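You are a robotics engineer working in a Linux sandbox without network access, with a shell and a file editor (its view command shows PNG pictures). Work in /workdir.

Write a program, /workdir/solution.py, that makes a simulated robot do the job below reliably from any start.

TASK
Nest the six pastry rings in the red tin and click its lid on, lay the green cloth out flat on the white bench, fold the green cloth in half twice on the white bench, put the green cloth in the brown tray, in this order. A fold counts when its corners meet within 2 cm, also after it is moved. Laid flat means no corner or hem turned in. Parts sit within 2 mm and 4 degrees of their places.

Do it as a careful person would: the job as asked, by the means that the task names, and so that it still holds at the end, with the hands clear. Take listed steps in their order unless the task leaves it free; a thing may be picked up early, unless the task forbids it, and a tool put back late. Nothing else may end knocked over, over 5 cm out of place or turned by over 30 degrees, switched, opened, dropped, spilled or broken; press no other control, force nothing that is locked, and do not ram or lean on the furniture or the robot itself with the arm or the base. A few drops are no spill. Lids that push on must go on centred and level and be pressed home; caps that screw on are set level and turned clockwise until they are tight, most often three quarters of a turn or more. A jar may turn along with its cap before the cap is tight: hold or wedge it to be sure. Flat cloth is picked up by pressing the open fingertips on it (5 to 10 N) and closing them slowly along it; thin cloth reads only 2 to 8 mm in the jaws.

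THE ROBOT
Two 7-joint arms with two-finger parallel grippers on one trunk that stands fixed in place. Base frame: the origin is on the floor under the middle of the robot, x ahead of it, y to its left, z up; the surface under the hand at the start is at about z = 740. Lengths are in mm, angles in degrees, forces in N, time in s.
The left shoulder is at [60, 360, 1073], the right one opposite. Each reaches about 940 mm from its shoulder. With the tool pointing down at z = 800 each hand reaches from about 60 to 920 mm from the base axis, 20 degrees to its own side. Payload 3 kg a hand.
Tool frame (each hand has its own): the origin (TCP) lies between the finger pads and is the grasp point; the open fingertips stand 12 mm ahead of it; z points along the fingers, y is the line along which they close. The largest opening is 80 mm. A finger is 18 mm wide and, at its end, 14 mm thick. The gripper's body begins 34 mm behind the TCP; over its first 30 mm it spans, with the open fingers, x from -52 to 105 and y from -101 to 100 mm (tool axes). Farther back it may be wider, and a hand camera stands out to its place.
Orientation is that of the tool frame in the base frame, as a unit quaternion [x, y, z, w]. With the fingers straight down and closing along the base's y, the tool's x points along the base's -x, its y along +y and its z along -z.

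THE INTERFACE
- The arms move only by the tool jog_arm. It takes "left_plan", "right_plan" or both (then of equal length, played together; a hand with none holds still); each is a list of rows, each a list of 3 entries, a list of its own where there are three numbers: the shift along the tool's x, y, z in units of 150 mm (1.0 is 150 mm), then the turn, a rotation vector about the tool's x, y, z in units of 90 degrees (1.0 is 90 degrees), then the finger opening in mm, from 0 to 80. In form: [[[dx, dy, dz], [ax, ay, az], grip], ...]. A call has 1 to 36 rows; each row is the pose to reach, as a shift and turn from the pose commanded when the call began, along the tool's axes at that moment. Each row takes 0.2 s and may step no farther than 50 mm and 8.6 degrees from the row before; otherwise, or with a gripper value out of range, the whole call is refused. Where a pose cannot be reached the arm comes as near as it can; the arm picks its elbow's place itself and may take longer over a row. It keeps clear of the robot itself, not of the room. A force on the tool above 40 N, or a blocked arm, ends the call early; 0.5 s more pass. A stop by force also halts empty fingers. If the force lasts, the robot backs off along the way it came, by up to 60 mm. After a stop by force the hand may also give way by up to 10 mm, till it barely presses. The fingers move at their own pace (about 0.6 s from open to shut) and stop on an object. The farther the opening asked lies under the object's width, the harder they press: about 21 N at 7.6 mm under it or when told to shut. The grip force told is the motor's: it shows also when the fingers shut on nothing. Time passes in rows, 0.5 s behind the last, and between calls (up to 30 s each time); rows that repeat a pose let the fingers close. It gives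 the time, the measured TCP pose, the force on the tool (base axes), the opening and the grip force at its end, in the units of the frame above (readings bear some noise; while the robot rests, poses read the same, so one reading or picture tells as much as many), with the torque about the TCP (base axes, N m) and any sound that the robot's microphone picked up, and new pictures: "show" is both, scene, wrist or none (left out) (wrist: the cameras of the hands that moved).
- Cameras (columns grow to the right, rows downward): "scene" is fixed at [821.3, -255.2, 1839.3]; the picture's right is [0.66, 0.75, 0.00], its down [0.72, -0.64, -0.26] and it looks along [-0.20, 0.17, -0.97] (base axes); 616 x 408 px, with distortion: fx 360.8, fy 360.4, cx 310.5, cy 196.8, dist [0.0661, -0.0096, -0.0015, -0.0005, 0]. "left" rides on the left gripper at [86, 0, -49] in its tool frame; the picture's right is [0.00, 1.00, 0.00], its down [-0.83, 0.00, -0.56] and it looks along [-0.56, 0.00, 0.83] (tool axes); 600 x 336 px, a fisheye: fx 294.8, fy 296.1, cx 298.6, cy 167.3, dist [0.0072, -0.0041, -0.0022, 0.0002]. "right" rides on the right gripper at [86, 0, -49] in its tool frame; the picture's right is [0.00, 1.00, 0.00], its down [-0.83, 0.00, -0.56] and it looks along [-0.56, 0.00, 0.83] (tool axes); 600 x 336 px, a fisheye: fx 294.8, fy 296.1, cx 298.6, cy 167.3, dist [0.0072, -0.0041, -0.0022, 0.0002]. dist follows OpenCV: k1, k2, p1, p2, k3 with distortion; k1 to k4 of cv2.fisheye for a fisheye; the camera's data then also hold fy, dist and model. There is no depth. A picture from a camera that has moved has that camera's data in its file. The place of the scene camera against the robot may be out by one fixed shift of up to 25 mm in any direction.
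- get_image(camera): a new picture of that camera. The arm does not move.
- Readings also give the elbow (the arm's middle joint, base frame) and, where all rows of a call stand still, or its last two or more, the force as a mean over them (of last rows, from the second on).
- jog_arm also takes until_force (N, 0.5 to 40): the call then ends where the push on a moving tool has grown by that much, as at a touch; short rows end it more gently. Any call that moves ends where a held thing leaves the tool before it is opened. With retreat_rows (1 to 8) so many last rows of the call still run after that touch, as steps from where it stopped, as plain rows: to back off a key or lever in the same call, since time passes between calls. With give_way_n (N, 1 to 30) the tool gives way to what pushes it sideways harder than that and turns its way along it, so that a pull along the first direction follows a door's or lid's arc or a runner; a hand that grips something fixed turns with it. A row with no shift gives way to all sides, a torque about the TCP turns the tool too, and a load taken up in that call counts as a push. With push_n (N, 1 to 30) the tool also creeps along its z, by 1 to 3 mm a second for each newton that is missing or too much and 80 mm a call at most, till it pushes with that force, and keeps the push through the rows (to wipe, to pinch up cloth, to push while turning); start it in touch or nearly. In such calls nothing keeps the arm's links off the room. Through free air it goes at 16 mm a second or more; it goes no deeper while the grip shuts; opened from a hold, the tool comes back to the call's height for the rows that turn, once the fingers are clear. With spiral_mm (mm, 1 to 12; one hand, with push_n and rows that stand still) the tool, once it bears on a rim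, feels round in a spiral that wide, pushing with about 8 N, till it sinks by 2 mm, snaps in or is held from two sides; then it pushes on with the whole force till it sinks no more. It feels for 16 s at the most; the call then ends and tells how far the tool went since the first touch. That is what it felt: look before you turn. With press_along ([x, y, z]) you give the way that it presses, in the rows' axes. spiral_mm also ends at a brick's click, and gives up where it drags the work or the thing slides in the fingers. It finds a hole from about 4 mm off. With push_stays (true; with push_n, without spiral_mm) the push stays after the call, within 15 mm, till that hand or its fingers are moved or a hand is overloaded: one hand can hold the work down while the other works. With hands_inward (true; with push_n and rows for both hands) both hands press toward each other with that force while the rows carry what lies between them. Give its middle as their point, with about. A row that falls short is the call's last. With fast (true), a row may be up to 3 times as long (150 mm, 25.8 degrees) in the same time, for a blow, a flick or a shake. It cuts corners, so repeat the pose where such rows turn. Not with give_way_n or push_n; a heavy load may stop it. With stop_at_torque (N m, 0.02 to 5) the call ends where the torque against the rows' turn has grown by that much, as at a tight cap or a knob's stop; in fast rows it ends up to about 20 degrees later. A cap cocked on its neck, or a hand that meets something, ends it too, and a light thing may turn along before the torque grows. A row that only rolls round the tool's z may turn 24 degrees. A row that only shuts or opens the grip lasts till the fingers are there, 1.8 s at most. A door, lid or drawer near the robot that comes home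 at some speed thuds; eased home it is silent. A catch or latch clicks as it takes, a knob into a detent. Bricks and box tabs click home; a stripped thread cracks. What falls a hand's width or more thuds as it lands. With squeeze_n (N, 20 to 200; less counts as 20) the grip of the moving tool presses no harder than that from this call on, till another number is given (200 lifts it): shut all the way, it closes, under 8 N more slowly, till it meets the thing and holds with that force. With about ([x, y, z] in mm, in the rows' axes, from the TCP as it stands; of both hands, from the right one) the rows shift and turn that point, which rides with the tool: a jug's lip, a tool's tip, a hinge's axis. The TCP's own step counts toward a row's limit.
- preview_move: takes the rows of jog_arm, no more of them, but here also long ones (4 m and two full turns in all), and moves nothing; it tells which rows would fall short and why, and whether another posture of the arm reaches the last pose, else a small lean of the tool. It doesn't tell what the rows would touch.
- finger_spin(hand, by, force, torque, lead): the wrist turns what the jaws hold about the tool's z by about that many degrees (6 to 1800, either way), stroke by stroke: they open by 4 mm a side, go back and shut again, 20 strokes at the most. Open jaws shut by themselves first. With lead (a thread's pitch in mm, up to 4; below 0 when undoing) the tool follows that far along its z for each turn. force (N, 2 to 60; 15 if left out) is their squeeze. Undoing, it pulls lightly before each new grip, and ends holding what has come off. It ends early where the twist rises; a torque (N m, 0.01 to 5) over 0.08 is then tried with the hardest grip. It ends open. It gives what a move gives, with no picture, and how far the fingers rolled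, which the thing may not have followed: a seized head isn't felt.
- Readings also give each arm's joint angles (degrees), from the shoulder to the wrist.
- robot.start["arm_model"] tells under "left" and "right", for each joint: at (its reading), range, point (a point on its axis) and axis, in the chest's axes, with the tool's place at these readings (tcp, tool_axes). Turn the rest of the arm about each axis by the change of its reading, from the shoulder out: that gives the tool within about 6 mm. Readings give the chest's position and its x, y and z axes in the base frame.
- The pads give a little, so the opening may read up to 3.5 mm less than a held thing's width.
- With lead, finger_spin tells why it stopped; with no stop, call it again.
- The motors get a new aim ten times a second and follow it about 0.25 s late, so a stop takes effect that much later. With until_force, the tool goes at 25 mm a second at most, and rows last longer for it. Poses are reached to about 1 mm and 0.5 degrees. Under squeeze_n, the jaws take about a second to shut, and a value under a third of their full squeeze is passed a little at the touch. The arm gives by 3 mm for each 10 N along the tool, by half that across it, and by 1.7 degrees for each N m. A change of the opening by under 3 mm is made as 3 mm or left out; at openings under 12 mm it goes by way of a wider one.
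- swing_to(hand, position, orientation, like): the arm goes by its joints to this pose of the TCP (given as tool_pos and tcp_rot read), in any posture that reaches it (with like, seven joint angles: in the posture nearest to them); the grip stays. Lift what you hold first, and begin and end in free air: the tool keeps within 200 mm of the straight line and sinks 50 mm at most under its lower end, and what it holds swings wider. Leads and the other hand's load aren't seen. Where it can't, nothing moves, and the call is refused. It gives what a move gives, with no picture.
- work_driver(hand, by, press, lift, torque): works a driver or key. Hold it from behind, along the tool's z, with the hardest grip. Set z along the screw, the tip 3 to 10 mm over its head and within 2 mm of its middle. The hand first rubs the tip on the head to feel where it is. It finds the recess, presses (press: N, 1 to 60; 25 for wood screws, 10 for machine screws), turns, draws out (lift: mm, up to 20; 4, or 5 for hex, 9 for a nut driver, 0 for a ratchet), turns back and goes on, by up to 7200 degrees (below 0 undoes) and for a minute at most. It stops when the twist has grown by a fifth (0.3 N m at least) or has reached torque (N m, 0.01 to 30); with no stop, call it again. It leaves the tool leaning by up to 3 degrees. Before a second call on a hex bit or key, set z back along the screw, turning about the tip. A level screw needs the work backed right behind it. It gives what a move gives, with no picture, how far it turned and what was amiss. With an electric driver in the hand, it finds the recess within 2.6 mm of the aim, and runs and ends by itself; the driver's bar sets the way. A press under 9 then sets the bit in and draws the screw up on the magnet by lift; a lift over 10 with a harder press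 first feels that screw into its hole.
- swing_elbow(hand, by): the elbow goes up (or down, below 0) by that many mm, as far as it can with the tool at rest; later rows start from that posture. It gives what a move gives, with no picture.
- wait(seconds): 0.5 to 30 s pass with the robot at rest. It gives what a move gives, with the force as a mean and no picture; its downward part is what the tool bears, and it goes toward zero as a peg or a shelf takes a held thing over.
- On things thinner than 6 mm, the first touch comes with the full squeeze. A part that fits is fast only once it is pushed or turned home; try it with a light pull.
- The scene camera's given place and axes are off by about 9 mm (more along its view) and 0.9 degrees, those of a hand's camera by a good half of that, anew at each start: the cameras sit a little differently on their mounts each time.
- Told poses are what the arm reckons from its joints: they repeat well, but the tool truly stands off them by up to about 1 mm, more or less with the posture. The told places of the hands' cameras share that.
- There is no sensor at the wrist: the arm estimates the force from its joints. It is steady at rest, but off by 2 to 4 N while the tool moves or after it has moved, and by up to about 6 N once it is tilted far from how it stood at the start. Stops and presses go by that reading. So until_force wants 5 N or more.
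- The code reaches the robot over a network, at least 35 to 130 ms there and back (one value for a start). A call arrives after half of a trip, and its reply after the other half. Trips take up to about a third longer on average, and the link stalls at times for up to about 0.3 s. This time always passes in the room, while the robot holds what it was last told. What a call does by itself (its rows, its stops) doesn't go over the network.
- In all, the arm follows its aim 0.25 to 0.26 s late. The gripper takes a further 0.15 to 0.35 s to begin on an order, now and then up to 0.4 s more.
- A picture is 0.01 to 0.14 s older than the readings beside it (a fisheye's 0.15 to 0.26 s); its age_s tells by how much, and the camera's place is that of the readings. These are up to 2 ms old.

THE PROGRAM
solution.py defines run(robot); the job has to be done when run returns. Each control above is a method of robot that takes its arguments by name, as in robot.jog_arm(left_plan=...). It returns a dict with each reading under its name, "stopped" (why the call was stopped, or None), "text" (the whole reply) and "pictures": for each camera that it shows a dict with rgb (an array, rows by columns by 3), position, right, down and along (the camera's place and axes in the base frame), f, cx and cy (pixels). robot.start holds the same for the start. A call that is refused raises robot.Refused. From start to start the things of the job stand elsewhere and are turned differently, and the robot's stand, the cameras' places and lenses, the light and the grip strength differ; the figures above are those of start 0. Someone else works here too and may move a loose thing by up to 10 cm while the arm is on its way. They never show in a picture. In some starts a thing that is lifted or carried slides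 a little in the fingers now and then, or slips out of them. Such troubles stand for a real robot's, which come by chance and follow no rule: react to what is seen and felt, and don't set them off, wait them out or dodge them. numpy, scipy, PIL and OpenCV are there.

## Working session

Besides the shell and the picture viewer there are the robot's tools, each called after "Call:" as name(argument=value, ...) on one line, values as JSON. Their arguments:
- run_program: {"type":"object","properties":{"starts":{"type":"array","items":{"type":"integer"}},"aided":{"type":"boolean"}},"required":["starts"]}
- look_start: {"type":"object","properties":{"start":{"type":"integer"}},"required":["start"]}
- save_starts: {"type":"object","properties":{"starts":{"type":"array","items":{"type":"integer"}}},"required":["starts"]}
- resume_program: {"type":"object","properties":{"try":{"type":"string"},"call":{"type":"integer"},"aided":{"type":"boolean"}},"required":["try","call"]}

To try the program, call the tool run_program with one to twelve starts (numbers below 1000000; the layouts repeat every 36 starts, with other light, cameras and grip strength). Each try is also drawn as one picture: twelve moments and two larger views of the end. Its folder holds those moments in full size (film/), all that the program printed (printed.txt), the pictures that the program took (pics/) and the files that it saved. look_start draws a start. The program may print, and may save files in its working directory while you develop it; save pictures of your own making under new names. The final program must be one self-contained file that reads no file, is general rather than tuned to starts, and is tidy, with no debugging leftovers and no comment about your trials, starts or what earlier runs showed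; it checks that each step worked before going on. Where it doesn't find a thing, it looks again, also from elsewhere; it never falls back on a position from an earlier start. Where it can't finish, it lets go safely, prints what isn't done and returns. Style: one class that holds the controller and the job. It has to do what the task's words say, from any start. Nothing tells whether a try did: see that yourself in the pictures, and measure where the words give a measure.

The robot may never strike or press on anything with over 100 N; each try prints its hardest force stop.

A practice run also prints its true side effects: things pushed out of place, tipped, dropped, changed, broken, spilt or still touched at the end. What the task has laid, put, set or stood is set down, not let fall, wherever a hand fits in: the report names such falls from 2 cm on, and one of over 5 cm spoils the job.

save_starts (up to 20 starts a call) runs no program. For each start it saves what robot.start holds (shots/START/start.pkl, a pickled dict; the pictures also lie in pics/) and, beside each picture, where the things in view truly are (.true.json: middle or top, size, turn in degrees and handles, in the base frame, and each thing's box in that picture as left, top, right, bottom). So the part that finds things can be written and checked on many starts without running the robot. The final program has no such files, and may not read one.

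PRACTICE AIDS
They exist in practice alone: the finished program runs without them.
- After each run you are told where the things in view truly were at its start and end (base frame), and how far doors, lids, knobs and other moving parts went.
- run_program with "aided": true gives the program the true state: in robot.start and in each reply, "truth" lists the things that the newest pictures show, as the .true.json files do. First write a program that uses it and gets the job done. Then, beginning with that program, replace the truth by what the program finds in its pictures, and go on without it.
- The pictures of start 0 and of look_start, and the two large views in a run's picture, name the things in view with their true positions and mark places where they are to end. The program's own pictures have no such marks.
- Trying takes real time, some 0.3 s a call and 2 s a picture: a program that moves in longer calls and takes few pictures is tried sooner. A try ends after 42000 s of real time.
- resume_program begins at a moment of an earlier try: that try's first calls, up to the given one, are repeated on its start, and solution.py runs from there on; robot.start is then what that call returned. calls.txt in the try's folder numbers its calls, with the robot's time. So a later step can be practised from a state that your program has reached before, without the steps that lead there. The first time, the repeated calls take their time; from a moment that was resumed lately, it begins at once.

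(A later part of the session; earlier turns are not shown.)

```bash
cd /workdir && cat dev/dev.py dev/cd.py dev/bite.py dev/c4.py dev/c3.py; cat mv.py mz.py
```

```text
import pickle, time, traceback
np.set_printoptions(precision=1, suppress=True, linewidth=220)
def log(*a):
    with open('log.txt','a') as f: print(*a,file=f)
def tname(n): return n.replace(' pastry ring','').replace('red tin lid','lid').replace('red tin','tin').replace('green cloth','cloth')
class Dev(Job):
    n=0
    def __init__(s,robot):
        super().__init__(robot); s.T={}; s.see(robot.start); s.t0=time.time()
    def see(s,r):
        for t in r.get('truth') or []: s.T[tname(t['name'])]=t
    def log(s,*a): log(f"[{s.state['clock']:.0f}s p{s.n}]",*a)
    def jog(s,plans,**o):
        super().jog(plans,**o)
        for l in s.state['text'].split('\n'):
            if not l.startswith(('left_','right_','chest','clock','left joints allow','right joints allow','stops so far')) and 'as much as was asked' not in l: s.log('  !',l[:200])
    def shoot(s,hand):
        real=s.robot.get_image; box={}
        class P:
            def get_image(_,camera):
                box['r']=real(camera=camera); return box['r']
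        rob=s.robot; s.robot=P()
        try: shot=super().shoot(hand)
        finally: s.robot=rob
        s.n+=1; s.see(box['r']); shot.n=s.n
        pickle.dump((box['r']['pictures'][hand],box['r'].get('truth'),dict(hand=hand,pose=shot.pose,gap=s.gap(hand),tint=s.tint[hand],mount=s.mount[hand])),open(f'p{s.n:03d}_{hand}.pkl','wb'))
        return shot
    def scene(s):
        r=s.robot.get_image(camera='scene'); s.n+=1; s.see(r)
        pickle.dump((r['pictures']['scene'],r.get('truth'),{}),open(f'p{s.n:03d}_scene.pkl','wb'))
def traced(name,show=lambda s,a,r:''):
    f=getattr(Job,name)
    def g(s,*a,**k):
        try: r=f(s,*a,**k)
        except Failed as e:
            s.log(name,'FAILED',e); raise
        s.log(name,*[x for x in a if isinstance(x,str)],show(s,a,r)); return r
    setattr(Dev,name,g)
def guarded(s,f):
    try: f()
    except Failed as e: s.log('FAILED',e); print('FAILED',e)
    except Exception: s.log(traceback.format_exc()); print(traceback.format_exc()[-400:])
    s.log('END real',int(time.time()-s.t0))
def own(s):
    c=s.T.get('cloth')
    if not c: return ''
    o=np.array(c['own_corners']); d=np.linalg.norm(o[:,None]-o,axis=2); n=np.sort(d,axis=1)
    return f"own {[[int(round(v)) for v in p] for p in o]} nn {n[:,1].max():.0f} all {d.max():.0f} open {c['lies_open']} top {c['top_z']:.0f}".replace(', ',',')
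def mapimg(s,shot,points=None):
    rgb=pickle.load(open(f'p{shot.n:03d}_{shot.hand}.pkl','rb'))[0]['rgb']
    im=map_of(shot,np.ascontiguousarray(rgb[...,::-1]))
    if points is not None:
        for c in find_corners(points): cv2.circle(im,tuple(int(v) for v in to_cells(c.tip)),4,(0,255,255),1)
    for p in (s.T.get('cloth') or {}).get('own_corners',[]): cv2.drawMarker(im,tuple(int(v) for v in to_cells(p)),(0,0,255),cv2.MARKER_CROSS,5,1)
    cv2.imwrite(f'm{shot.n:03d}.jpg',im[:400,130:650][::-1,::-1])
_shoot=Dev.shoot
def shoot(s,hand):
    s.last=_shoot(s,hand); return s.last
Dev.shoot=shoot
def rs(r): return f"mid {r.middle} ax {r.axis:.0f} L {r.lengths} B {r.breadths} rough {r.rough:.0f} blunt {r.blunt:.0f}"
def see_show(s,a,r):
    r=r[0]
    mapimg(s,s.last,r)
    if r is None: return 'none'
    return f"area {area(r)/1e3:.0f} "+' '.join(f"({c.tip[0]:.0f},{c.tip[1]:.0f} a{c.angle:.0f} b{c.blunt:.0f})" for c in find_corners(r))+'\n      '+rs(fit_rectangle(r))+'\n      '+own(s)
traced('cloth_outline',see_show)
def G(s): return f"gaps {s.gap(LEFT)} {s.gap(RIGHT)}"
def F(s,h): return np.array(s.state[h+'_contact_force'])
_jog=Dev.jog
def jog(s,plans,**o):
    _jog(s,plans,**o)
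    if 'push_n' in o and 'press_along' not in o and list(plans.values())[0][-1][2]==0: s.log('pinch',*[f"{x} {s.pose(x)} Fz {F(s,x)[2]:.0f} gap {s.gap(x)}" for x in plans])
Dev.jog=jog
traced('stretch',lambda s,a,r:f"{r:.0f} {G(s)} F {F(s,LEFT)} {F(s,RIGHT)}")
traced('trail',lambda s,a,r:f"{a[1]:.0f} gap {s.gap(a[0])}")
traced('lay',lambda s,a,r:f"{G(s)} {s.pose(LEFT)} {s.pose(RIGHT)}")
traced('slide_tin',lambda s,a,r:f"{s.places['tin']}")
traced('find_tray',lambda s,a,r:rs(s.tray)+f" true {s.T.get('brown tray',{}).get('centre')}")
traced('make_room',lambda s,a,r:f"work {s.work} near {s.near_edge:.0f} left {s.left_edge:.0f}")
traced('choose_edge',lambda s,a,r:'none' if r is None else f"{r.corners[LEFT].tip} {r.corners[RIGHT].tip} way {r.way} flaw {r.flaw:.0f} over {r.overhang:.0f}")
for _n in ('put_down','lay_by_diagonal','lay_by_edge','take_anywhere','fold_by_middle','fold_by_corners','stow','slide_tray','spread'): traced(_n)
_seam=seam_contrast
def seam_contrast(shot,start,along):
    r=_seam(shot,start,along); log(f'   seam p{shot.n} {start} {heading(along):.0f} {r:.3f}'); return r
MOUNTS={27:([4.58,-3.06,6.69,.52,-.66,.04,.32],[-2.85,-2.75,8.06,-.21,.23,-.01,.33]),11:([.93,1.96,-12.39,-.07,.4,-.62,.09],[4.05,3.38,.16,-.43,.86,.04,.12])}
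def resumed(robot,st=None,mount=None):
    s=Dev(robot); s.scene()
    s.mount={h:np.array(m,float) for h,m in zip(HANDS,mount or MOUNTS[st])}
    for h in HANDS: s.grip[h]=80. if s.gap(h)>12 else 0.
    b=s.T['white bench']['top']; s.near_edge=b[0]-340; s.left_edge=b[1]+610
    t=s.T.get('tin') or s.T['lid']; s.places={'tin':np.r_[t['centre'][:2],BENCH_Z]}; s.places['lid']=s.places['tin']; s.nested=[*RINGS,'lid']
    c=np.array(s.T['brown tray']['centre'][:2] if 'brown tray' in s.T else s.T['shift tray']['top'][:2]); s.tray_home=(np.array([b[0]-140,b[1]-400.]),0.)
    s.tray=SimpleNamespace(middle=c,axis=0.,corners=c+np.array([[-160,-125],[160,-125],[160,125],[-160,125.]]))
    s.work=np.array([max(s.near_edge+190,600),max(b[1]+70,20)],float); s.cloth=np.array(s.T['cloth']['centre'][:2])
    return s
_carry=Job.carry_cloth
def carry_cloth(s,*a,**k):
    _carry(s,*a,**k)
    if getattr(s,'verbose',0): s.scene(); s.log('  carry',np.array(a[-1][:5]),G(s),own(s),J(s))
Job.carry_cloth=carry_cloth
def J(s): return ' '.join(str([int(q) for q in s.state[h+'_joint angles']]).replace(' ','') for h in HANDS)
traced('free_corners',lambda s,a,r:f"{r} {own(s)}")
def bite(s,tag,hand,xy,yaw,op,force,roll=0.,pin=0,layers=2,lift=45):
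    """pin=+1: finger on tool +y stays put"""
    pose=s.pinch_pose(hand,xy,yaw); pose[5]=roll
    s.grip[hand]=op
    s.travel(hand,raised(pose,800),z=830,dwell=1)
    if s.go(hand,raised(pose,PRESS_Z+10+2*layers),until_force=8): s.go(hand,raised(pose,PRESS_Z-4),speed=10,until_force=5)
    s.jog({hand:[[[0,0,0],[0,0,0],op]]*(4 if force<15 else 8)},push_n=force)
    z0=s.pose(hand)[2]; a=s.shoot(hand)
    n=int(op/4) if pin else 6
    ops=list(np.linspace(op,0,n+1)[1:])+[0,0]
    lag=[op]+ops[:-1]
    y=tool_axes(s.pose(hand)); flat=unit(y[:,1]*[1,1,0])@y
    s.jog({hand:[[(flat*pin*(op-max(l,2.2*layers))/300).tolist(),[0,0,0],o] for o,l in zip(ops,lag)]},push_n=force); s.grip[hand]=0.
    g0=s.gap(hand); b=s.shoot(hand); p=s.pose(hand)
    s.go(hand,shifted(p,lift*UP),speed=100,dwell=2); g1=s.gap(hand); c=s.shoot(hand)
    s.log('BITE',tag,f"z {z0:.1f} gap {g0} lifted {g1} pics {a.n} {b.n} {c.n}",own(s))
    s.go(hand,shifted(p,4*UP),speed=60); s.fingers([hand],op/3,2*op/3,op,op); s.go(hand,shifted(p,70*UP))
def rel(s,tag):
    s.scene(); o=np.array(s.T['cloth']['own_corners']); l=s.pose(LEFT)[:3]
    s.log(tag,G(s),f"span {s.as_held(Pair(0,0,0,0,0)).span:.0f}",[[int(v) for v in p-l] for p in o])
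def exp(s):
    p=s.see_cloth(380)
    grasp = end_pair(p, 60.0); hang=BREADTH-25
    s.pinch_as_pair(grasp, p, Bite(80.0, 1), Bite(48.0, 1)); s.shoot(LEFT)
    s.carry_cloth(ahead(grasp, 30, PRESS_Z + 70),dwell=2); s.shoot(LEFT)
    s.carry_cloth(ahead(grasp, 150, BENCH_Z + hang + 45), speed=140)
    top=Pair(470,90,BENCH_Z+hang+60,90,grasp.span,45.)
    s.carry_cloth(top,dwell=4); rel(s,'plain'); s.shoot(LEFT); s.shoot(RIGHT)
    s.carry_cloth(top._replace(span=grasp.span+30),speed=60,until_force=5,stops=True)
    top=top._replace(span=s.as_held(top).span); s.carry_cloth(top,dwell=4); rel(s,'stretched'); s.shoot(LEFT); s.shoot(RIGHT)
    top=top._replace(span=top.span-3)
    for toe,pitch in ((45,35),(90,0),(120,0)):
        s.carry_cloth(top._replace(toe=toe,pitch=pitch),dwell=4); rel(s,f'toe {toe} pitch {pitch}'); s.shoot(LEFT); s.shoot(RIGHT)
    s.carry_cloth(top._replace(toe=90),dwell=1)
    s.carry_cloth(*[ahead(top._replace(toe=90),d,top.z) for d in (40,-40,40,-40,0)],speed=240,dwell=5); rel(s,'shaken')
def run(robot):
    s=resumed(robot,27); guarded(s,lambda:exp(s))
def F(s,h): return np.array(s.state[h+'_contact_force'])
def touch(s,h,pose,z=PRESS_Z):
    s.go(h,raised(pose,z+10),speed=100)
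    s.go(h,raised(pose,z-4),speed=10,until_force=5)
def pin(s,h,xy,yaw,opening=46.,force=7,steps=4,settle=4,roll=0.,tilt=0.,clear=785.,fine=False):
    s.grip[h]=opening
    if abs(wrap(s.wound(h,xy,yaw)-yaw))>20: yaw+=180; roll=-roll; tilt=-tilt
    pose=pose_at(xy,PRESS_Z,s.wound(h,xy,yaw),tilt,roll)
    s.travel(h,raised(pose,clear),z=max(clear,820),dwell=2); f0=F(s,h)
    touch(s,h,pose); a=(s.pose(h)[2],(F(s,h)-f0)[2])
    if fine:
        for g in [opening]*3+list(np.linspace(opening,0,7)[1:]):
            s.fingers([h],g,g,push_n=force); s.log('   ',s.gap(h),s.pose(h)[:3],F(s,h)-f0)
    else: s.fingers([h],*[opening]*settle,*np.linspace(opening,0,steps+1)[1:],0,push_n=force)
    s.log(f'pin {h} op {opening} f {force} touch z {a[0]:.1f} F {a[1]:.1f}; end {s.pose(h)} F {F(s,h)-f0} gap {s.gap(h)}')
    return s.gap(h)
def pinc(s,h,k,depth=34,opening=46,**o): return pin(s,h,k.tip+depth*k.inward,heading(k.inward),opening,**o)
def lay2(s,end,way,hang,span,toe):
    z=BENCH_Z+hang
    s.carry_edge([(end-way*(hang+85),z+25)],span,toe,speed=200,dwell=3)
    s.carry_edge([(end-way*(hang-25),z-35),(end-way*50,BENCH_Z+45),(end-way*15,PRESS_Z+12),(end,PRESS_Z+8)],span,toe,speed=130,dwell=1)
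def press_release(s,hands,opening=56):
    for h in hands: s.go(h,raised(s.pose(h),PRESS_Z+1),speed=20)
    s.log('release F',[F(s,h) for h in hands])
    s.fingers(hands,*np.linspace(0,opening,4)[1:],opening)
    s.move({h:[shifted(s.pose(h),70*UP)] for h in hands},speed=120)
def quad(pts):
    cs=find_corners(pts); m=pts.mean(axis=0)
    return [max(cs,key=lambda c:(c.tip-m)@d) for d in ([1,1],[1,-1],[-1,1],[-1,-1])]   # FL FR NL NR
def moveg(s,paths,grips,**o):
    # explicit rows with per-row openings
    plans={}
    for h in paths:
        r=s.rows(h,paths[h])
        for row,g in zip(r,grips[h]): row[2]=float(g)
        plans[h]=r; s.grip[h]=float(grips[h][-1])
    s.jog(plans,**o)
def arc(a,b,peak,n=8):
    return [a+(b-a)*t+np.r_[0,0,peak*np.sin(np.pi*t)**1.0,0,0,0] for t in np.linspace(0,1,n+1)[1:]]
def turned(pose,axis,deg):
    R=Rotation.from_rotvec(np.array(axis,float)*deg,degrees=True).as_matrix()@tool_axes(pose)@DOWN
    a=Rotation.from_matrix(R).as_euler('ZYX',degrees=True); a[0]=pose[3]+wrap(a[0]-pose[3]); return np.r_[pose[:3],a]
def oc(s): s.scene(); return np.array(s.T['cloth']['own_corners'])
def laypath(end,u,hang,floor=BENCH_Z,last=10):
    # end pose, unit direction of travel -> poses
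    def at(back,z): return np.r_[end[:2]-back*np.array(u),z,end[3:]]
    run=hang-55
    return [at(run+150,floor+hang+22),at(run,floor+hang-42),at(30,floor+45),at(0,floor+TIP+last)]
def pair(mid,z,phi,span,vee=0.,pitch=0.):
    d=direction(phi)
    return {h:turned(pose_at(np.asarray(mid,float)+SIDE[h]*span/2*d,z,phi-(180 if h==LEFT else 0),-vee),[*d,0],pitch) for h in HANDS}
def mp(s,pairs,**o):
    r=s.move({h:[p[h] for p in pairs] for h in HANDS},**o)
    if not r: s.log('SHORT',[s.pose(h) for h in HANDS])
    return r
def pin2(s,P,opening,force):
    for h in HANDS: s.grip[h]=opening
    mp(s,[{h:raised(P[h],800) for h in HANDS}],dwell=2); f0={h:F(s,h) for h in HANDS}
    for h in HANDS: touch(s,h,P[h],PRESS_Z+2)
    s.fingers(HANDS,*[opening]*4,push_n=force); s.log('pressed',[(s.pose(h)[:3],F(s,h)-f0[h]) for h in HANDS])
    s.fingers(HANDS,opening,*np.linspace(opening,0,6)[1:],0,push_n=force); s.log('closed',[(s.pose(h)[:3],F(s,h)-f0[h],s.gap(h)) for h in HANDS])
import sys,glob,cv2,pickle,numpy as np
from mont import mont
# mv.py RUN cols items : N = picture, mN = map
d=sorted(glob.glob(f'runs/{sys.argv[1]}*'))[-1]; ims=[]
for n in sys.argv[3:]:
    dd=d
    if ':' in n: dd,n=n.split(':'); dd=sorted(glob.glob(f'runs/*{dd}'))[-1]
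    if n[0]=='m': im=cv2.imread(f'{dd}/m{int(n[1:]):03d}.jpg')[30:340,20:520]
    else:
        f=glob.glob(f'{dd}/p{int(n):03d}_*.pkl')[0]; im=np.ascontiguousarray(pickle.load(open(f,'rb'))[0]['rgb'][...,::-1])
        im=cv2.resize(im[10:345,120:560],(407,310)) if 'scene' in f else cv2.resize(im,(500,280),interpolation=cv2.INTER_AREA)
    im=np.ascontiguousarray(im); cv2.putText(im,n,(3,14),0,.5,(0,255,255),1); ims.append(im)
cv2.imwrite('view/a.png',mont(ims,int(sys.argv[2])))
import sys,glob,cv2,pickle,numpy as np
from mont import mont
# mz.py RUN cols items : zoom on fingers
d=sorted(glob.glob(f'runs/{sys.argv[1]}*'))[-1]; ims=[]
for n in sys.argv[3:]:
    f=glob.glob(f'{d}/p{int(n):03d}_*.pkl')[0]; im=np.ascontiguousarray(pickle.load(open(f,'rb'))[0]['rgb'][...,::-1])
    im=im[136:336,140:460]; im=np.clip(im*(140/np.percentile(im,80)),0,255).astype(np.uint8)
    im=cv2.resize(im,None,fx=1.25,fy=1.25,interpolation=cv2.INTER_CUBIC); cv2.putText(im,n,(3,14),0,.5,(0,255,255),1); ims.append(im)
cv2.imwrite('view/a.png',mont(ims,int(sys.argv[2])))
```

```bash
cd /workdir && cat src/40_rings.py; tail -30 runs/038_start27/log.txt; cat runs/031_start27/log.txt | tail -40
```

```text
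    # ------------------------------------------------------------ finding the tin and its rings

    def survey(self, names):
        """Looks over the bench until these things are found; returns the pictures."""
        views = [((420, 280), 380, 0), ((700, 280), 380, 0), ((560, 130), 330, -85),
                 ((560, 420), 330, -85), ((800, 100), 260, 0), ((800, 430), 260, 0),
                 ((330, 100), 260, 0), ((330, 430), 260, 0), ((560, -150), 330, -30)]
        self.park(RIGHT)
        shots, found = [], {name: [] for name in ROUND}
        for xy, height, yaw in views:
            shots.append(self.look_from(LEFT, self.view_pose(LEFT, np.array(xy), height, yaw)))
            for name in {*names, "lid"}:
                found[name] += [fit for fit in detect_round(shots[-1], name)
                                if fit.match > (0.5 if name == "tin" else 0.62)]
            found["tin"] = [fit for fit in found["tin"] if not any(
                np.linalg.norm(fit.foot - lid.foot) < 45 and lid.match > 0.7 for lid in found["lid"])]
            if all(found[name] for name in names) and len(shots) >= 2:
                break
        for name in names:
            if not found[name]:
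                raise Failed(f"the {label(name)} is not found")
            self.places[name] = max(found[name], key=lambda fit: fit.match + sum(
                other.match * other.count for other in found[name]
                if np.linalg.norm(other.foot - fit.foot) < 20)).foot
        return shots

    def calibrate(self, shots):
        """Finds how the hand cameras sit on their mounts, from views of the rings all round."""
        rings = np.array([self.places[name][:2] for name in RINGS])
        middle = (rings.mean(axis=0) + [560, 280]) / 2
        shots.append(self.look_from(LEFT, self.view_pose(LEFT, middle, 270, self.bearing(LEFT, middle) + 80)))
        near = min(rings[1:], key=lambda xy: np.linalg.norm(xy - [560, 280]))
        for twist in (85, -5, -95, -185):
            shots.append(self.look_from(LEFT, pose_at(near, 824, self.bearing(LEFT, near) + twist), z=824))
        shots.append(self.look_from(LEFT, self.view_pose(LEFT, middle, 270, self.bearing(LEFT, middle) - 175)))
        self.park(LEFT)
        near = min(rings, key=lambda xy: np.linalg.norm(xy - [480, -50]))
        for twist, xy, height in ((0, (middle + near) / 2, 330), (0, near, 150), (90, near, 150),
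                                  (-80, near, 190)):
            shots.append(self.look_from(RIGHT, self.view_pose(RIGHT, xy, height, self.bearing(RIGHT, xy) + twist)))
        self.park(RIGHT)
        mounts, self.places = adjust_mounts(shots, self.places, self.mount)
        self.mount.update(mounts)
        green = sum(map_of(shot, colour_mask(shot, "cloth") * shot.visible, BENCH_Z + 25) for shot in shots[:2])
        green = cv2.morphologyEx((green > 0.5).astype(np.uint8), cv2.MORPH_OPEN, disc(9))
        self.pile = to_bench(np.argwhere(green[::6, ::6])[:, ::-1] * 6)
        self.near_edge = bench_edge(shots[:2], rings.mean(axis=0), direction(180))[0]
        self.left_edge = bench_edge(shots[:2], rings.mean(axis=0), direction(90))[1]

    def locate(self, shot, name):
        """Updates a thing's place from a close picture; gives how far off it was, or None."""
        known = self.places[name]
        fit = fit_round(shot, name, known)
        if fit.match < 0.6 or np.linalg.norm(fit.foot - known) > 6:
            rival = {"tin": "lid", "lid": "tin"}.get(name)
            fits = [fit for fit in [fit] + detect_round(shot, name)
                    if fit.match >= 0.6 and np.linalg.norm(fit.foot - known) < 130
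                    and (rival is None or np.linalg.norm(fit.foot - self.places[rival]) > 40)]
            if not fits:
                return None
            fit = max(fits, key=lambda fit: fit.match * fit.count)
        self.places[name] = fit.foot - (self.tin_bias * sight(shot, fit.foot) if name == "tin" else 0)
        return float(np.linalg.norm(self.places[name] - known))

    def look_at_tin(self):
        """Two close pictures of the tin from different sides; updates its place."""
        for _ in range(4):
            hand = self.tin_hand()
            self.park(OTHER[hand])
            tin, here = self.places["tin"], self.pose(hand)
            views = [view for tilt in TILTS for twist in range(-180, 91, 15) for view in close_views(
                pose_at(tin, tin[2] + 36, self.bearing(hand, tin) + SIDE[hand] * twist, tilt))
                if self.slack(hand, view) > 5]
            sides = [heading(tin - view[:3] - tool_axes(view) @ CAMERA) for view in views]

            def effort(pair):
                a, b = (views[i] for i in pair)
                return (abs(a[3] - here[3]) / 2 + abs(a[3] - b[3]) + 4 * (a[4] + b[4])
                        + 5 * max(0, 88 - abs(wrap(sides[pair[0]] - sides[pair[1]]))))

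            shots = []
            for index in min(np.ndindex(len(views), len(views)), key=effort):
                near = np.linalg.norm(self.pose(hand)[:2] - tin[:2]) < 130
                shots.append(self.look_from(hand, views[index], z=0 if near else 840))
                off = self.locate(shots[-1], "tin")
                if off is None:
                    self.find_again("tin")
                if off is None or off > 15:
                    break
            else:
                fits = [fit_round(shot, "tin", self.places["tin"]).foot for shot in shots]
                self.places["tin"], bias = cross_bearings(shots, fits)
                self.tin_bias = float(np.clip((self.tin_bias + bias) / 2 if self.tin_bias else bias, -2, 2))
                return shots
        raise Failed("the tin is not where it was seen")

    def notice_moves(self, shot, skip):
        """Notes the other loose things that a picture shows elsewhere; tells whether any is."""
        moved = False
        for name in set(self.places) - {skip, "tin", *self.nested}:
            fits = [fit for fit in detect_round(shot, name) if fit.match > 0.8 and fit.count > 40]
            if fits and 12 < np.linalg.norm(fits[0].foot - self.places[name]) < 130:
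                self.places[name], moved = fits[0].foot, True
        return moved

    # ------------------------------------------------------------ planning grasps

    def obstacles(self, skip):
        """Rows of x, y, radius and top of what stands on the bench."""
        rows = []
        for name, foot in self.places.items():
            if name not in skip and name not in self.nested:
                rows.append([*foot[:2], ROUND[name][1], BENCH_Z + (34 if name == "tin" else 31)])
                if name == "lid":
                    rows.append([*foot[:2], KNOB / 2, BENCH_Z + KNOB_TOP])
        return np.reshape(rows, (-1, 4))

    def clearance(self, pose, opening, skip):
        """The least distance of the hand's parts from the things round about."""
        fingers = [[x, side * (opening / 2 + y), z] for x in (-9, 9) for side in (-1, 1)
                   for y, z in ((0, TIP), (14, TIP), (20, -4), (30, -18))]
        body = [[x, y, -34] for x in (-52, -20, 20, 60, 105) for y in range(-100, 101, 25)]
        points = pose[:3] + np.array(fingers + body) @ tool_axes(pose).T
        things = np.vstack([self.obstacles(skip),
                            np.c_[self.pile, np.tile([-8, BENCH_Z + 40], (len(self.pile), 1))]])
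        level = np.linalg.norm(points[:, None, :2] - things[:, :2], axis=2) - things[:, 2]
        return float(np.maximum(level, 2 * (points[:, None, 2] - things[:, 3])).min(initial=100))

    def best_grasp(self, hand, name, foot, tilt):
        """The cost and pose of the best grasp, with this tilt, of a thing whose foot is there."""
        options = [(np.inf, None)]
        skip = (name, "tin") if foot[2] > BENCH_Z else (name,)
        for twist in range(-180, 91, 15):
            yaw = self.bearing(hand, foot) + SIDE[hand] * twist
            pose = pose_at(foot, foot[2] + hold_height(name), yaw, tilt)
            slack = min(self.slack(hand, pose), self.slack(hand, shifted(pose, 60 * UP)),
                        self.slack(hand, self.close_view(hand, pose)))
            room = self.clearance(pose, width(name) + 12, skip) if slack > 0 else 0
            if room > 2:
                cost = abs(twist) / 30 + tilt / 3 + max(0, 16 - room) + max(0, 25 - slack) / 3
                options.append((cost, pose))
        return min(options, key=lambda option: option[0])

    def close_view(self, hand, grasp):
        """The close view of a grasp's place that is easier to reach."""
        return min(close_views(grasp),
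                   key=lambda pose: abs(np.linalg.norm(pose[:2] - self.shoulder[hand][:2]) - 550))

    def seat(self, name):
        return self.places["tin"] + UP * (LID_SEAT if name == "lid" else TIN_FLOOR)

    def plan_transfer(self, name):
        """The hand and grasp for a thing, and where it goes: onto the tin or, failing that, nearer."""
        for target, hands in ((self.seat(name), [self.tin_hand()]), (self.free_spot(name), HANDS)):
            plans = []
            for hand in hands:
                for tilt in TILTS:
                    pick, place = (self.best_grasp(hand, name, foot, tilt) for foot in (self.places[name], target))
                    plans.append(SimpleNamespace(cost=pick[0] + place[0], hand=hand, pick=pick[1],
                                                 place=place[1], final=target[2] > BENCH_Z))
            plan = min(plans, key=lambda plan: plan.cost)
            if np.isfinite(plan.cost):
                return plan
        raise Failed(f"no hand can grasp the {label(name)}")

    def tin_hand(self):
        """The left hand if it can work at the tin, else the right."""
        able = any(self.best_grasp(LEFT, "lid", self.seat("lid"), tilt)[1] is not None for tilt in TILTS)
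        return LEFT if able else RIGHT

    def free_spot(self, name):
        """A place in easy reach of both hands that is as far from the things as can be."""
        things = np.vstack([self.obstacles((name,))[:, :2], self.pile])
        middle = np.mean([foot[:2] for foot in self.places.values()], axis=0)
        spots = [middle + [dx, dy] for dx in range(-100, 101, 20) for dy in range(-160, 121, 20)]

        def merit(xy):
            reaches = [np.linalg.norm(xy - self.shoulder[hand][:2]) for hand in HANDS]
            return (min(np.linalg.norm(things - xy, axis=1).min(), 120) - abs(reaches[0] - 540) / 5
                    - max(0, reaches[1] - 760) / 3)

        return np.r_[max(spots, key=merit), BENCH_Z]

    # ------------------------------------------------------------ moving the rings and the lid

    def pick_up(self, name):
        """Takes a ring or the lid; gives the plan for it."""
        for _ in range(5):
            plan = self.plan_transfer(name)
            hand, pick = plan.hand, plan.pick
            self.park(OTHER[hand])
            self.grip[hand] = min(width(name) + 12, 80.0)
            shot = self.look_from(hand, self.close_view(hand, pick), z=840)
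            off = self.locate(shot, name)
            if off is None:
                self.find_again(name)
            elif not self.notice_moves(shot, name) and off < 8:
                break
        else:
            raise Failed(f"the {label(name)} is not where it was seen")
        pick[:2] = self.places[name][:2]
        self.go(hand, shifted(pick, 45 * UP), shifted(pick, 22 * UP), speed=150)
        self.grasp(hand, name, pick, self.places[name])
        return plan

    def grasp(self, hand, name, pose, foot):
        """Goes down to a pose and grips the thing whose foot is there."""
        if not self.go(hand, shifted(pose, -self.off_centre[hand] * tool_axes(pose)[:, 1]), until_force=8):
            raise Failed(f"the fingers met something on the way to the {label(name)}")
        self.fingers([hand], 0)
        if abs(self.gap(hand) - width(name) + 0.5) > 3.5:
            raise Failed(f"the grasp of the {label(name)} missed")
        pose = self.pose(hand)
        self.load[hand] = name
        self.hold = (foot - pose[:3]) @ tool_axes(pose)
        self.hold[1] = self.off_centre[hand]

    def carry(self, hand, goal):
        """Carries the held thing to a pose, no higher than the things on the way call for."""
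        name, start = self.load[hand], self.pose(hand)
        route = self.route(hand, start, goal, goal[2])
        track = np.array([a[:2] + (b[:2] - a[:2]) * t for a, b in zip(route, route[1:])
                          for t in np.linspace(0, 1, 25)])
        things = np.vstack([self.obstacles((name,)),
                            np.c_[self.pile, np.tile([0, BENCH_Z + 70], (len(self.pile), 1))]])
        distance = np.linalg.norm(track[:, None] - things[:, :2], axis=2).min(axis=0) - things[:, 2]
        top = things[distance < ROUND[name][1] + 15, 3].max(initial=BENCH_Z + 34)
        z = top + 9 + hold_height(name)
        if start[2] < z - 3:
            self.go(hand, raised(start, z), speed=120, dwell=1)
        if not self.state["stopped"]:
            self.travel(hand, goal, z, speed=170, dwell=3)
        if abs(self.gap(hand) - width(name) + 0.5) > 4 or self.state["stopped"]:
            raise Failed(f"the {label(name)} slipped")

    def held(self, shot, name):
        """The fit of the thing in the fingers."""
        axes = tool_axes(shot.pose)
        foot = shot.pose[:3] + axes @ self.hold
        fit = fit_round(shot, name, foot, reaches=(8, 4, 2))
        if fit.match > 0.75 and np.linalg.norm(fit.foot - foot) < 3:
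            aside = (fit.foot - foot) @ axes[:, 1]
            self.off_centre[shot.hand] = self.hold[1] + 0.7 * aside
            fit.foot += (foot + aside * axes[:, 1] - fit.foot) / 2
            return fit
        return max((fit_round(shot, name, foot - UP * sunk, np.eye(3), hinges=[axes[:, 1]], reaches=(14, 6, 2))
                    for sunk in (0, 6)), key=lambda fit: fit.match)

    def aim(self, hand, place):
        """Brings the held thing over the tin; gives the pose at which it would sit in its seat."""
        name = self.load[hand]
        for _ in range(5):
            place[:2] = self.places["tin"][:2]
            self.carry(hand, self.close_view(hand, place))
            shot = self.shoot(hand)
            fit = self.held(shot, name)
            if fit.match < 0.55 or fit.axis[2] < np.cos(np.radians(4.5)):
                raise Failed(f"the {label(name)} has shifted in the fingers")
            hide_round(shot, name, fit.foot, fit.axis)
            off = self.locate(shot, "tin")
            if off is None:
                raise Failed("the tin is not where it was seen")
            if off < 4:
                return np.r_[self.seat(name) + shot.pose[:3] - fit.foot, shot.pose[3:]]
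        raise Failed(f"the {label(name)} could not be brought over the tin")

    def release(self, hand):
        self.fingers([hand], self.gap(hand) + 11)
        self.load[hand] = None
        self.go(hand, shifted(self.pose(hand), 40 * UP), speed=150)

    def set_down(self, hand, pose):
        """Sets the held thing on the bench."""
        name = self.load[hand]
        self.carry(hand, shifted(pose, 45 * UP))
        self.go(hand, shifted(pose, -6 * UP), until_force=6)
        self.places[name] = np.r_[pose[:2], BENCH_Z]
        self.release(hand)

    def lower_into_seat(self, hand, seated):
        """Lowers the held thing from clear above the rings; tells whether it went all the way."""
        lid = self.load[hand] == "lid"
        above = shifted(seated, (30 if lid else 36) * UP)
        self.go(hand, raised(above, max(above[2], self.pose(hand)[2] - 5)), speed=150)
        self.settle(hand, above)
        if self.go(hand, shifted(seated, (14 if lid else 5) * UP), until_force=6):
            self.settle(hand, shifted(seated, (14 if lid else 5) * UP))
            self.go(hand, shifted(seated, -4 * UP), until_force=6)
        return self.pose(hand)[2] < seated[2] + (7 if lid else 3.5)

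    def bring_to_tin(self, name):
        """Picks a thing up and lowers it into its seat; gives the hand, which still holds it."""
        plan = self.pick_up(name)
        if not plan.final:
            self.set_down(plan.hand, plan.place)
            plan = self.pick_up(name)
        if not (plan.final and self.lower_into_seat(plan.hand, self.aim(plan.hand, plan.place))):
            raise Failed(f"the {label(name)} did not go into its seat")
        return plan.hand

    def offset_in_tin(self, name):
        """How far a ring stands from the middle of the tin, or None if it is not seen there."""
        shots, offsets = self.look_at_tin(), []
        for shot in shots:
            tin = fit_round(shot, "tin", self.places["tin"]).foot + TIN_FLOOR * UP
            fit = max((fit_round(shot, name, tin, reaches=reaches)
                       for reaches in ((3, 2), (8, 3, 2), (30, 8, 3, 2))), key=lambda fit: fit.match)
            if fit.match < 0.45:
                return None
            offsets.append(fit.foot - tin)
        offset, bias = cross_bearings(shots, offsets, self.places["tin"])
        return offset if abs(bias) < 4 else None

    def centre_ring(self, name):
        """Checks that the outermost ring stands in the middle of the tin, and shifts it if not."""
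        for _ in range(4):
            offset = self.offset_in_tin(name)
            if offset is None or np.linalg.norm(offset) < 0.9:
                return
            hand, foot = self.tin_hand(), self.seat(name) + offset
            grasp = min((self.best_grasp(hand, name, foot, tilt) for tilt in TILTS), key=lambda option: option[0])[1]
            self.grip[hand] = min(width(name) + 12, 80.0)
            self.travel(hand, shifted(grasp, 22 * UP), z=0)
            self.grasp(hand, name, grasp, foot)
            pose = self.pose(hand)
            grasp = shifted(pose, (self.seat(name) - pose[:3] - tool_axes(pose) @ self.hold) * [1, 1, 0])
            self.settle(hand, shifted(grasp, 2.5 * UP))
            self.go(hand, shifted(grasp, -3 * UP), until_force=6)
            self.release(hand)

    def nest_ring(self, name):
        if name not in self.nested:
            self.release(self.bring_to_tin(name))
            self.nested.append(name)
        self.centre_ring(name)

    def close_tin(self, name):
        self.snapped = False
        hand = self.bring_to_tin(name)
        for force in (20, 27, 30, 30):
            if not self.snapped:
                self.fingers([hand], *[0] * 8, push_n=force, press_along=(-UP @ tool_axes(self.pose(hand))).tolist())
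        if not self.snapped:
            raise Failed("the lid did not click")
        self.release(hand)
        self.nested.append(name)

    # ------------------------------------------------------------ mishaps with the rings and the lid

    def put_aside(self, hand):
        """Frees a hand: what it holds is set down on a free spot."""
        name = self.load[hand]
        if name is not None and name not in self.nested and self.gap(hand) > width(name) - 5:
            pose = self.pose(hand)
            spot = self.free_spot(name)
            yaw = pose[3] + self.bearing(hand, spot) - self.bearing(hand, pose)
            try:
                self.set_down(hand, pose_at(spot, BENCH_Z + hold_height(name), yaw, *pose[4:]))
            except Failed:
                pass
        if self.load[hand] is not None:
            if name not in self.nested:
                self.places[name] = np.r_[self.pose(hand)[:2], BENCH_Z]
            self.release(hand)

    def find_again(self, name):
        """Finds a thing that was dropped or moved; stands it up if it has fallen on its side."""
        hand = self.tin_hand()
        self.park(OTHER[hand])
        for height, yaw in ((260, 0), (200, -80), (360, 60)):
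            xy = self.places[name][:2]
            shot = self.look_from(hand, self.view_pose(hand, xy, height, self.bearing(hand, xy) + SIDE[hand] * yaw))
            self.notice_moves(shot, name)
            fits = [fit for fit in detect_round(shot, name) if fit.match > 0.65 and (
                name != "tin" or "lid" in self.nested or np.linalg.norm(fit.foot - self.places["lid"]) > 45)]
            lying = detect_lying(shot, name) if name in RINGS else None
            if lying is not None and not (fits and fits[0].match > lying.match):
                return self.stand_up(hand, name, lying)
            if fits:
                self.places[name] = fits[0].foot
                return None
        return self.survey([name])

    def stand_up(self, hand, name, fit):
        """Takes a ring that lies on its side and tips it onto its end."""
        radius, middle = ROUND[name][1], fit.foot + 15 * fit.axis
        yaw = self.bearing(hand, middle) + wrap(heading(fit.axis) - self.bearing(hand, middle), 180)
        self.grip[hand] = min(width(name) + 16, 80.0)
        shot = self.look_from(hand, pose_at(middle, middle[2] + 75, yaw))
        fit = detect_lying(shot, name)
        if fit is None:
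            raise Failed(f"the {label(name)} has rolled away")
        middle = fit.foot + 15 * fit.axis
        self.places[name] = np.r_[middle[:2], BENCH_Z]
        pick = pose_at(middle, max(middle[2], BENCH_Z + 16), yaw + wrap(heading(fit.axis) - yaw, 180), -12)
        self.go(hand, shifted(pick, 60 * UP), shifted(pick, (radius + 16) * UP), speed=150)
        self.grasp(hand, name, pick, middle)
        spot = self.free_spot(name)
        place = pose_at(spot, BENCH_Z + 18 + radius / 2, self.bearing(hand, spot), 47)
        self.carry(hand, shifted(place, 50 * UP))
        self.go(hand, shifted(place, -8 * UP), until_force=6)
        self.places[name] = spot
        self.release(hand)

    def take_stock(self, name):
        """After a mishap with a thing: sees to the rings in the tin, and finds the thing."""
        if name in RINGS and name not in self.nested and self.offset_in_tin(name) is not None:
            self.nested.append(name)
        if name not in self.nested:
            if self.nested:
                self.centre_ring(self.nested[-1])
            self.find_again(name)

    def fill_tin(self):
        self.calibrate(self.survey(list(ROUND)))
        self.look_at_tin()
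        for name in (*RINGS, "lid"):
            for attempt in range(6):
                try:
                    if attempt:
                        self.take_stock(name)
                    (self.close_tin if name == "lid" else self.nest_ring)(name)
                    break
                except Failed:
                    for hand in HANDS:
                        self.put_aside(hand)
                    if attempt == 5:
                        raise
150 540 756 toe 45 splay 12 ......C
150 540 756 toe 55 splay 0 ..C.CCC
150 540 756 toe 55 splay 12 .......
150 540 756 toe 90 splay 0 .....CC
150 610 756 toe 45 splay 0 ..CCCCC
150 610 756 toe 45 splay 12 ......C
150 610 756 toe 55 splay 0 ..C.CCC
150 610 756 toe 55 splay 12 .......
150 610 756 toe 90 splay 0 ..C.CCC
135 560 756 toe 45 splay 0 ......C
135 560 756 toe 45 splay 12 .......
135 560 756 toe 55 splay 0 ......C
135 560 756 toe 55 splay 12 .......
135 560 756 toe 90 splay 0 ......C
90 450 765 toe 45 splay 0 .......
90 450 765 toe 45 splay 12 .......
90 450 765 toe 55 splay 0 .......
90 450 765 toe 55 splay 12 .......
90 450 765 toe 90 splay 0 .......
90 330 1100 toe 45 splay 0 .......
90 330 1100 toe 45 splay 12 .......
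90 330 1100 toe 55 splay 0 .......
90 330 1100 toe 55 splay 12 .......
90 330 1100 toe 90 splay 0 .......
90 620 880 toe 45 splay 0 .......
90 620 880 toe 45 splay 12 .......
90 620 880 toe 55 splay 0 .......
90 620 880 toe 55 splay 12 .......
90 620 880 toe 90 splay 0 .......
[2s p0] END real 52
[617s p2] cloth_outline area 165 (448,-200 a89 b3) (789,-200 a82 b5) (791,276 a84 b4) (448,298 a89 b2)
      mid [618.9  43.5] ax 90 L [476.2 498.3] B [343.9 341.5] rough 15 blunt 5
      own [[790,-192,747],[449,-197,746],[447,299,743],[789,278,742]] nn 343 all 599 open 0.94 top 755
[617s p2] flat False
[636s p4] pinch left [ 765.3   38.2  754.9 -181.8    0.6    0.1] Fz 6 gap 2.2 right [452.1  50.1 754.   -1.9  -0.2   0. ] Fz 9 gap 2.4
[639s p5]   carry [ 607.8   43.9 1025.    -1.9  313.5] gaps 2.2 2.2 own [[789,27,779],[440,47,776],[432,50,775],[785,53,775]] nn 27 all 358 open 0.07 top 1023 [4,45,31,66,-23,66,-147] [16,7,30,118,-4,55,51]
[641s p6]   carry [ 607.8   43.9 1025.    -1.9  315.1] gaps 2.2 2.2 own [[791,30,785],[441,44,780],[433,50,779],[786,50,781]] nn 21 all 359 open 0.07 top 1028 [4,44,31,66,-23,66,-147] [16,6,30,118,-3,55,50]
[642s p7]   carry [ 607.8   43.9 1025.    -1.9  330. ] gaps 2.2 2.2 own [[788,24,785],[443,41,781],[433,49,779],[785,46,781]] nn 23 all 356 open 0.04 top 1027 [5,46,30,63,-23,67,-147] [16,5,30,119,-3,55,51]
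[642s p7] stretch 327 gaps 2.2 2.2 F [-4.8 -0.2 -1.5] [5.3 0.7 0.5]
[646s p8]   carry [ 403.4  213.5 1030.    60.   325.2] gaps 2.2 2.2 own [[495,364,785],[319,69,786],[308,62,785],[476,371,782]] nn 20 all 355 open 0.05 top 1033 [-20,-19,20,145,8,52,-126] [23,-5,34,129,3,54,-3]
[651s p9]   carry [697.9  43.5 762.   60.  325.2] gaps 2.2 2.4 own [[598,316,742],[415,18,741],[405,10,744],[585,316,743]] nn 13 all 362 open 0.5 top 763 [3,62,17,67,-25,56,-92] [2,47,21,99,-1,48,-40]
[651s p9] lay gaps 2.2 2.4 [ 779.2  186.3  761.4 -119.3    4.5   -4.8] [616.9 -96.4 761.8  60.   -0.1  19.8]
[657s p9] fold_by_middle 
[665s p10] cloth_outline area 91 (405,11 a92 b2) (620,-122 a86 b4) (807,191 a82 b3) (589,318 a97 b5)
      mid [605.   99.5] ax 59 L [364.3 357.4] B [252.1 252.9] rough 4 blunt 5
      own [[598,315,742],[414,18,741],[404,10,744],[585,316,743]] nn 13 all 361 open 0.52 top 753
[665s p10] MARK fold1
[688s p12] pinch left [430.9  16.6 754.6  13.1   0.1  -0.2] Fz 5 gap 4.4 right [613.9 -95.3 752.3 103.4   0.    0. ] Fz 6 gap 0.0
[696s p12] fold_by_corners FAILED a pinch missed the cloth
[696s p12] FAILED a pinch missed the cloth
[696s p12] END real 266
```

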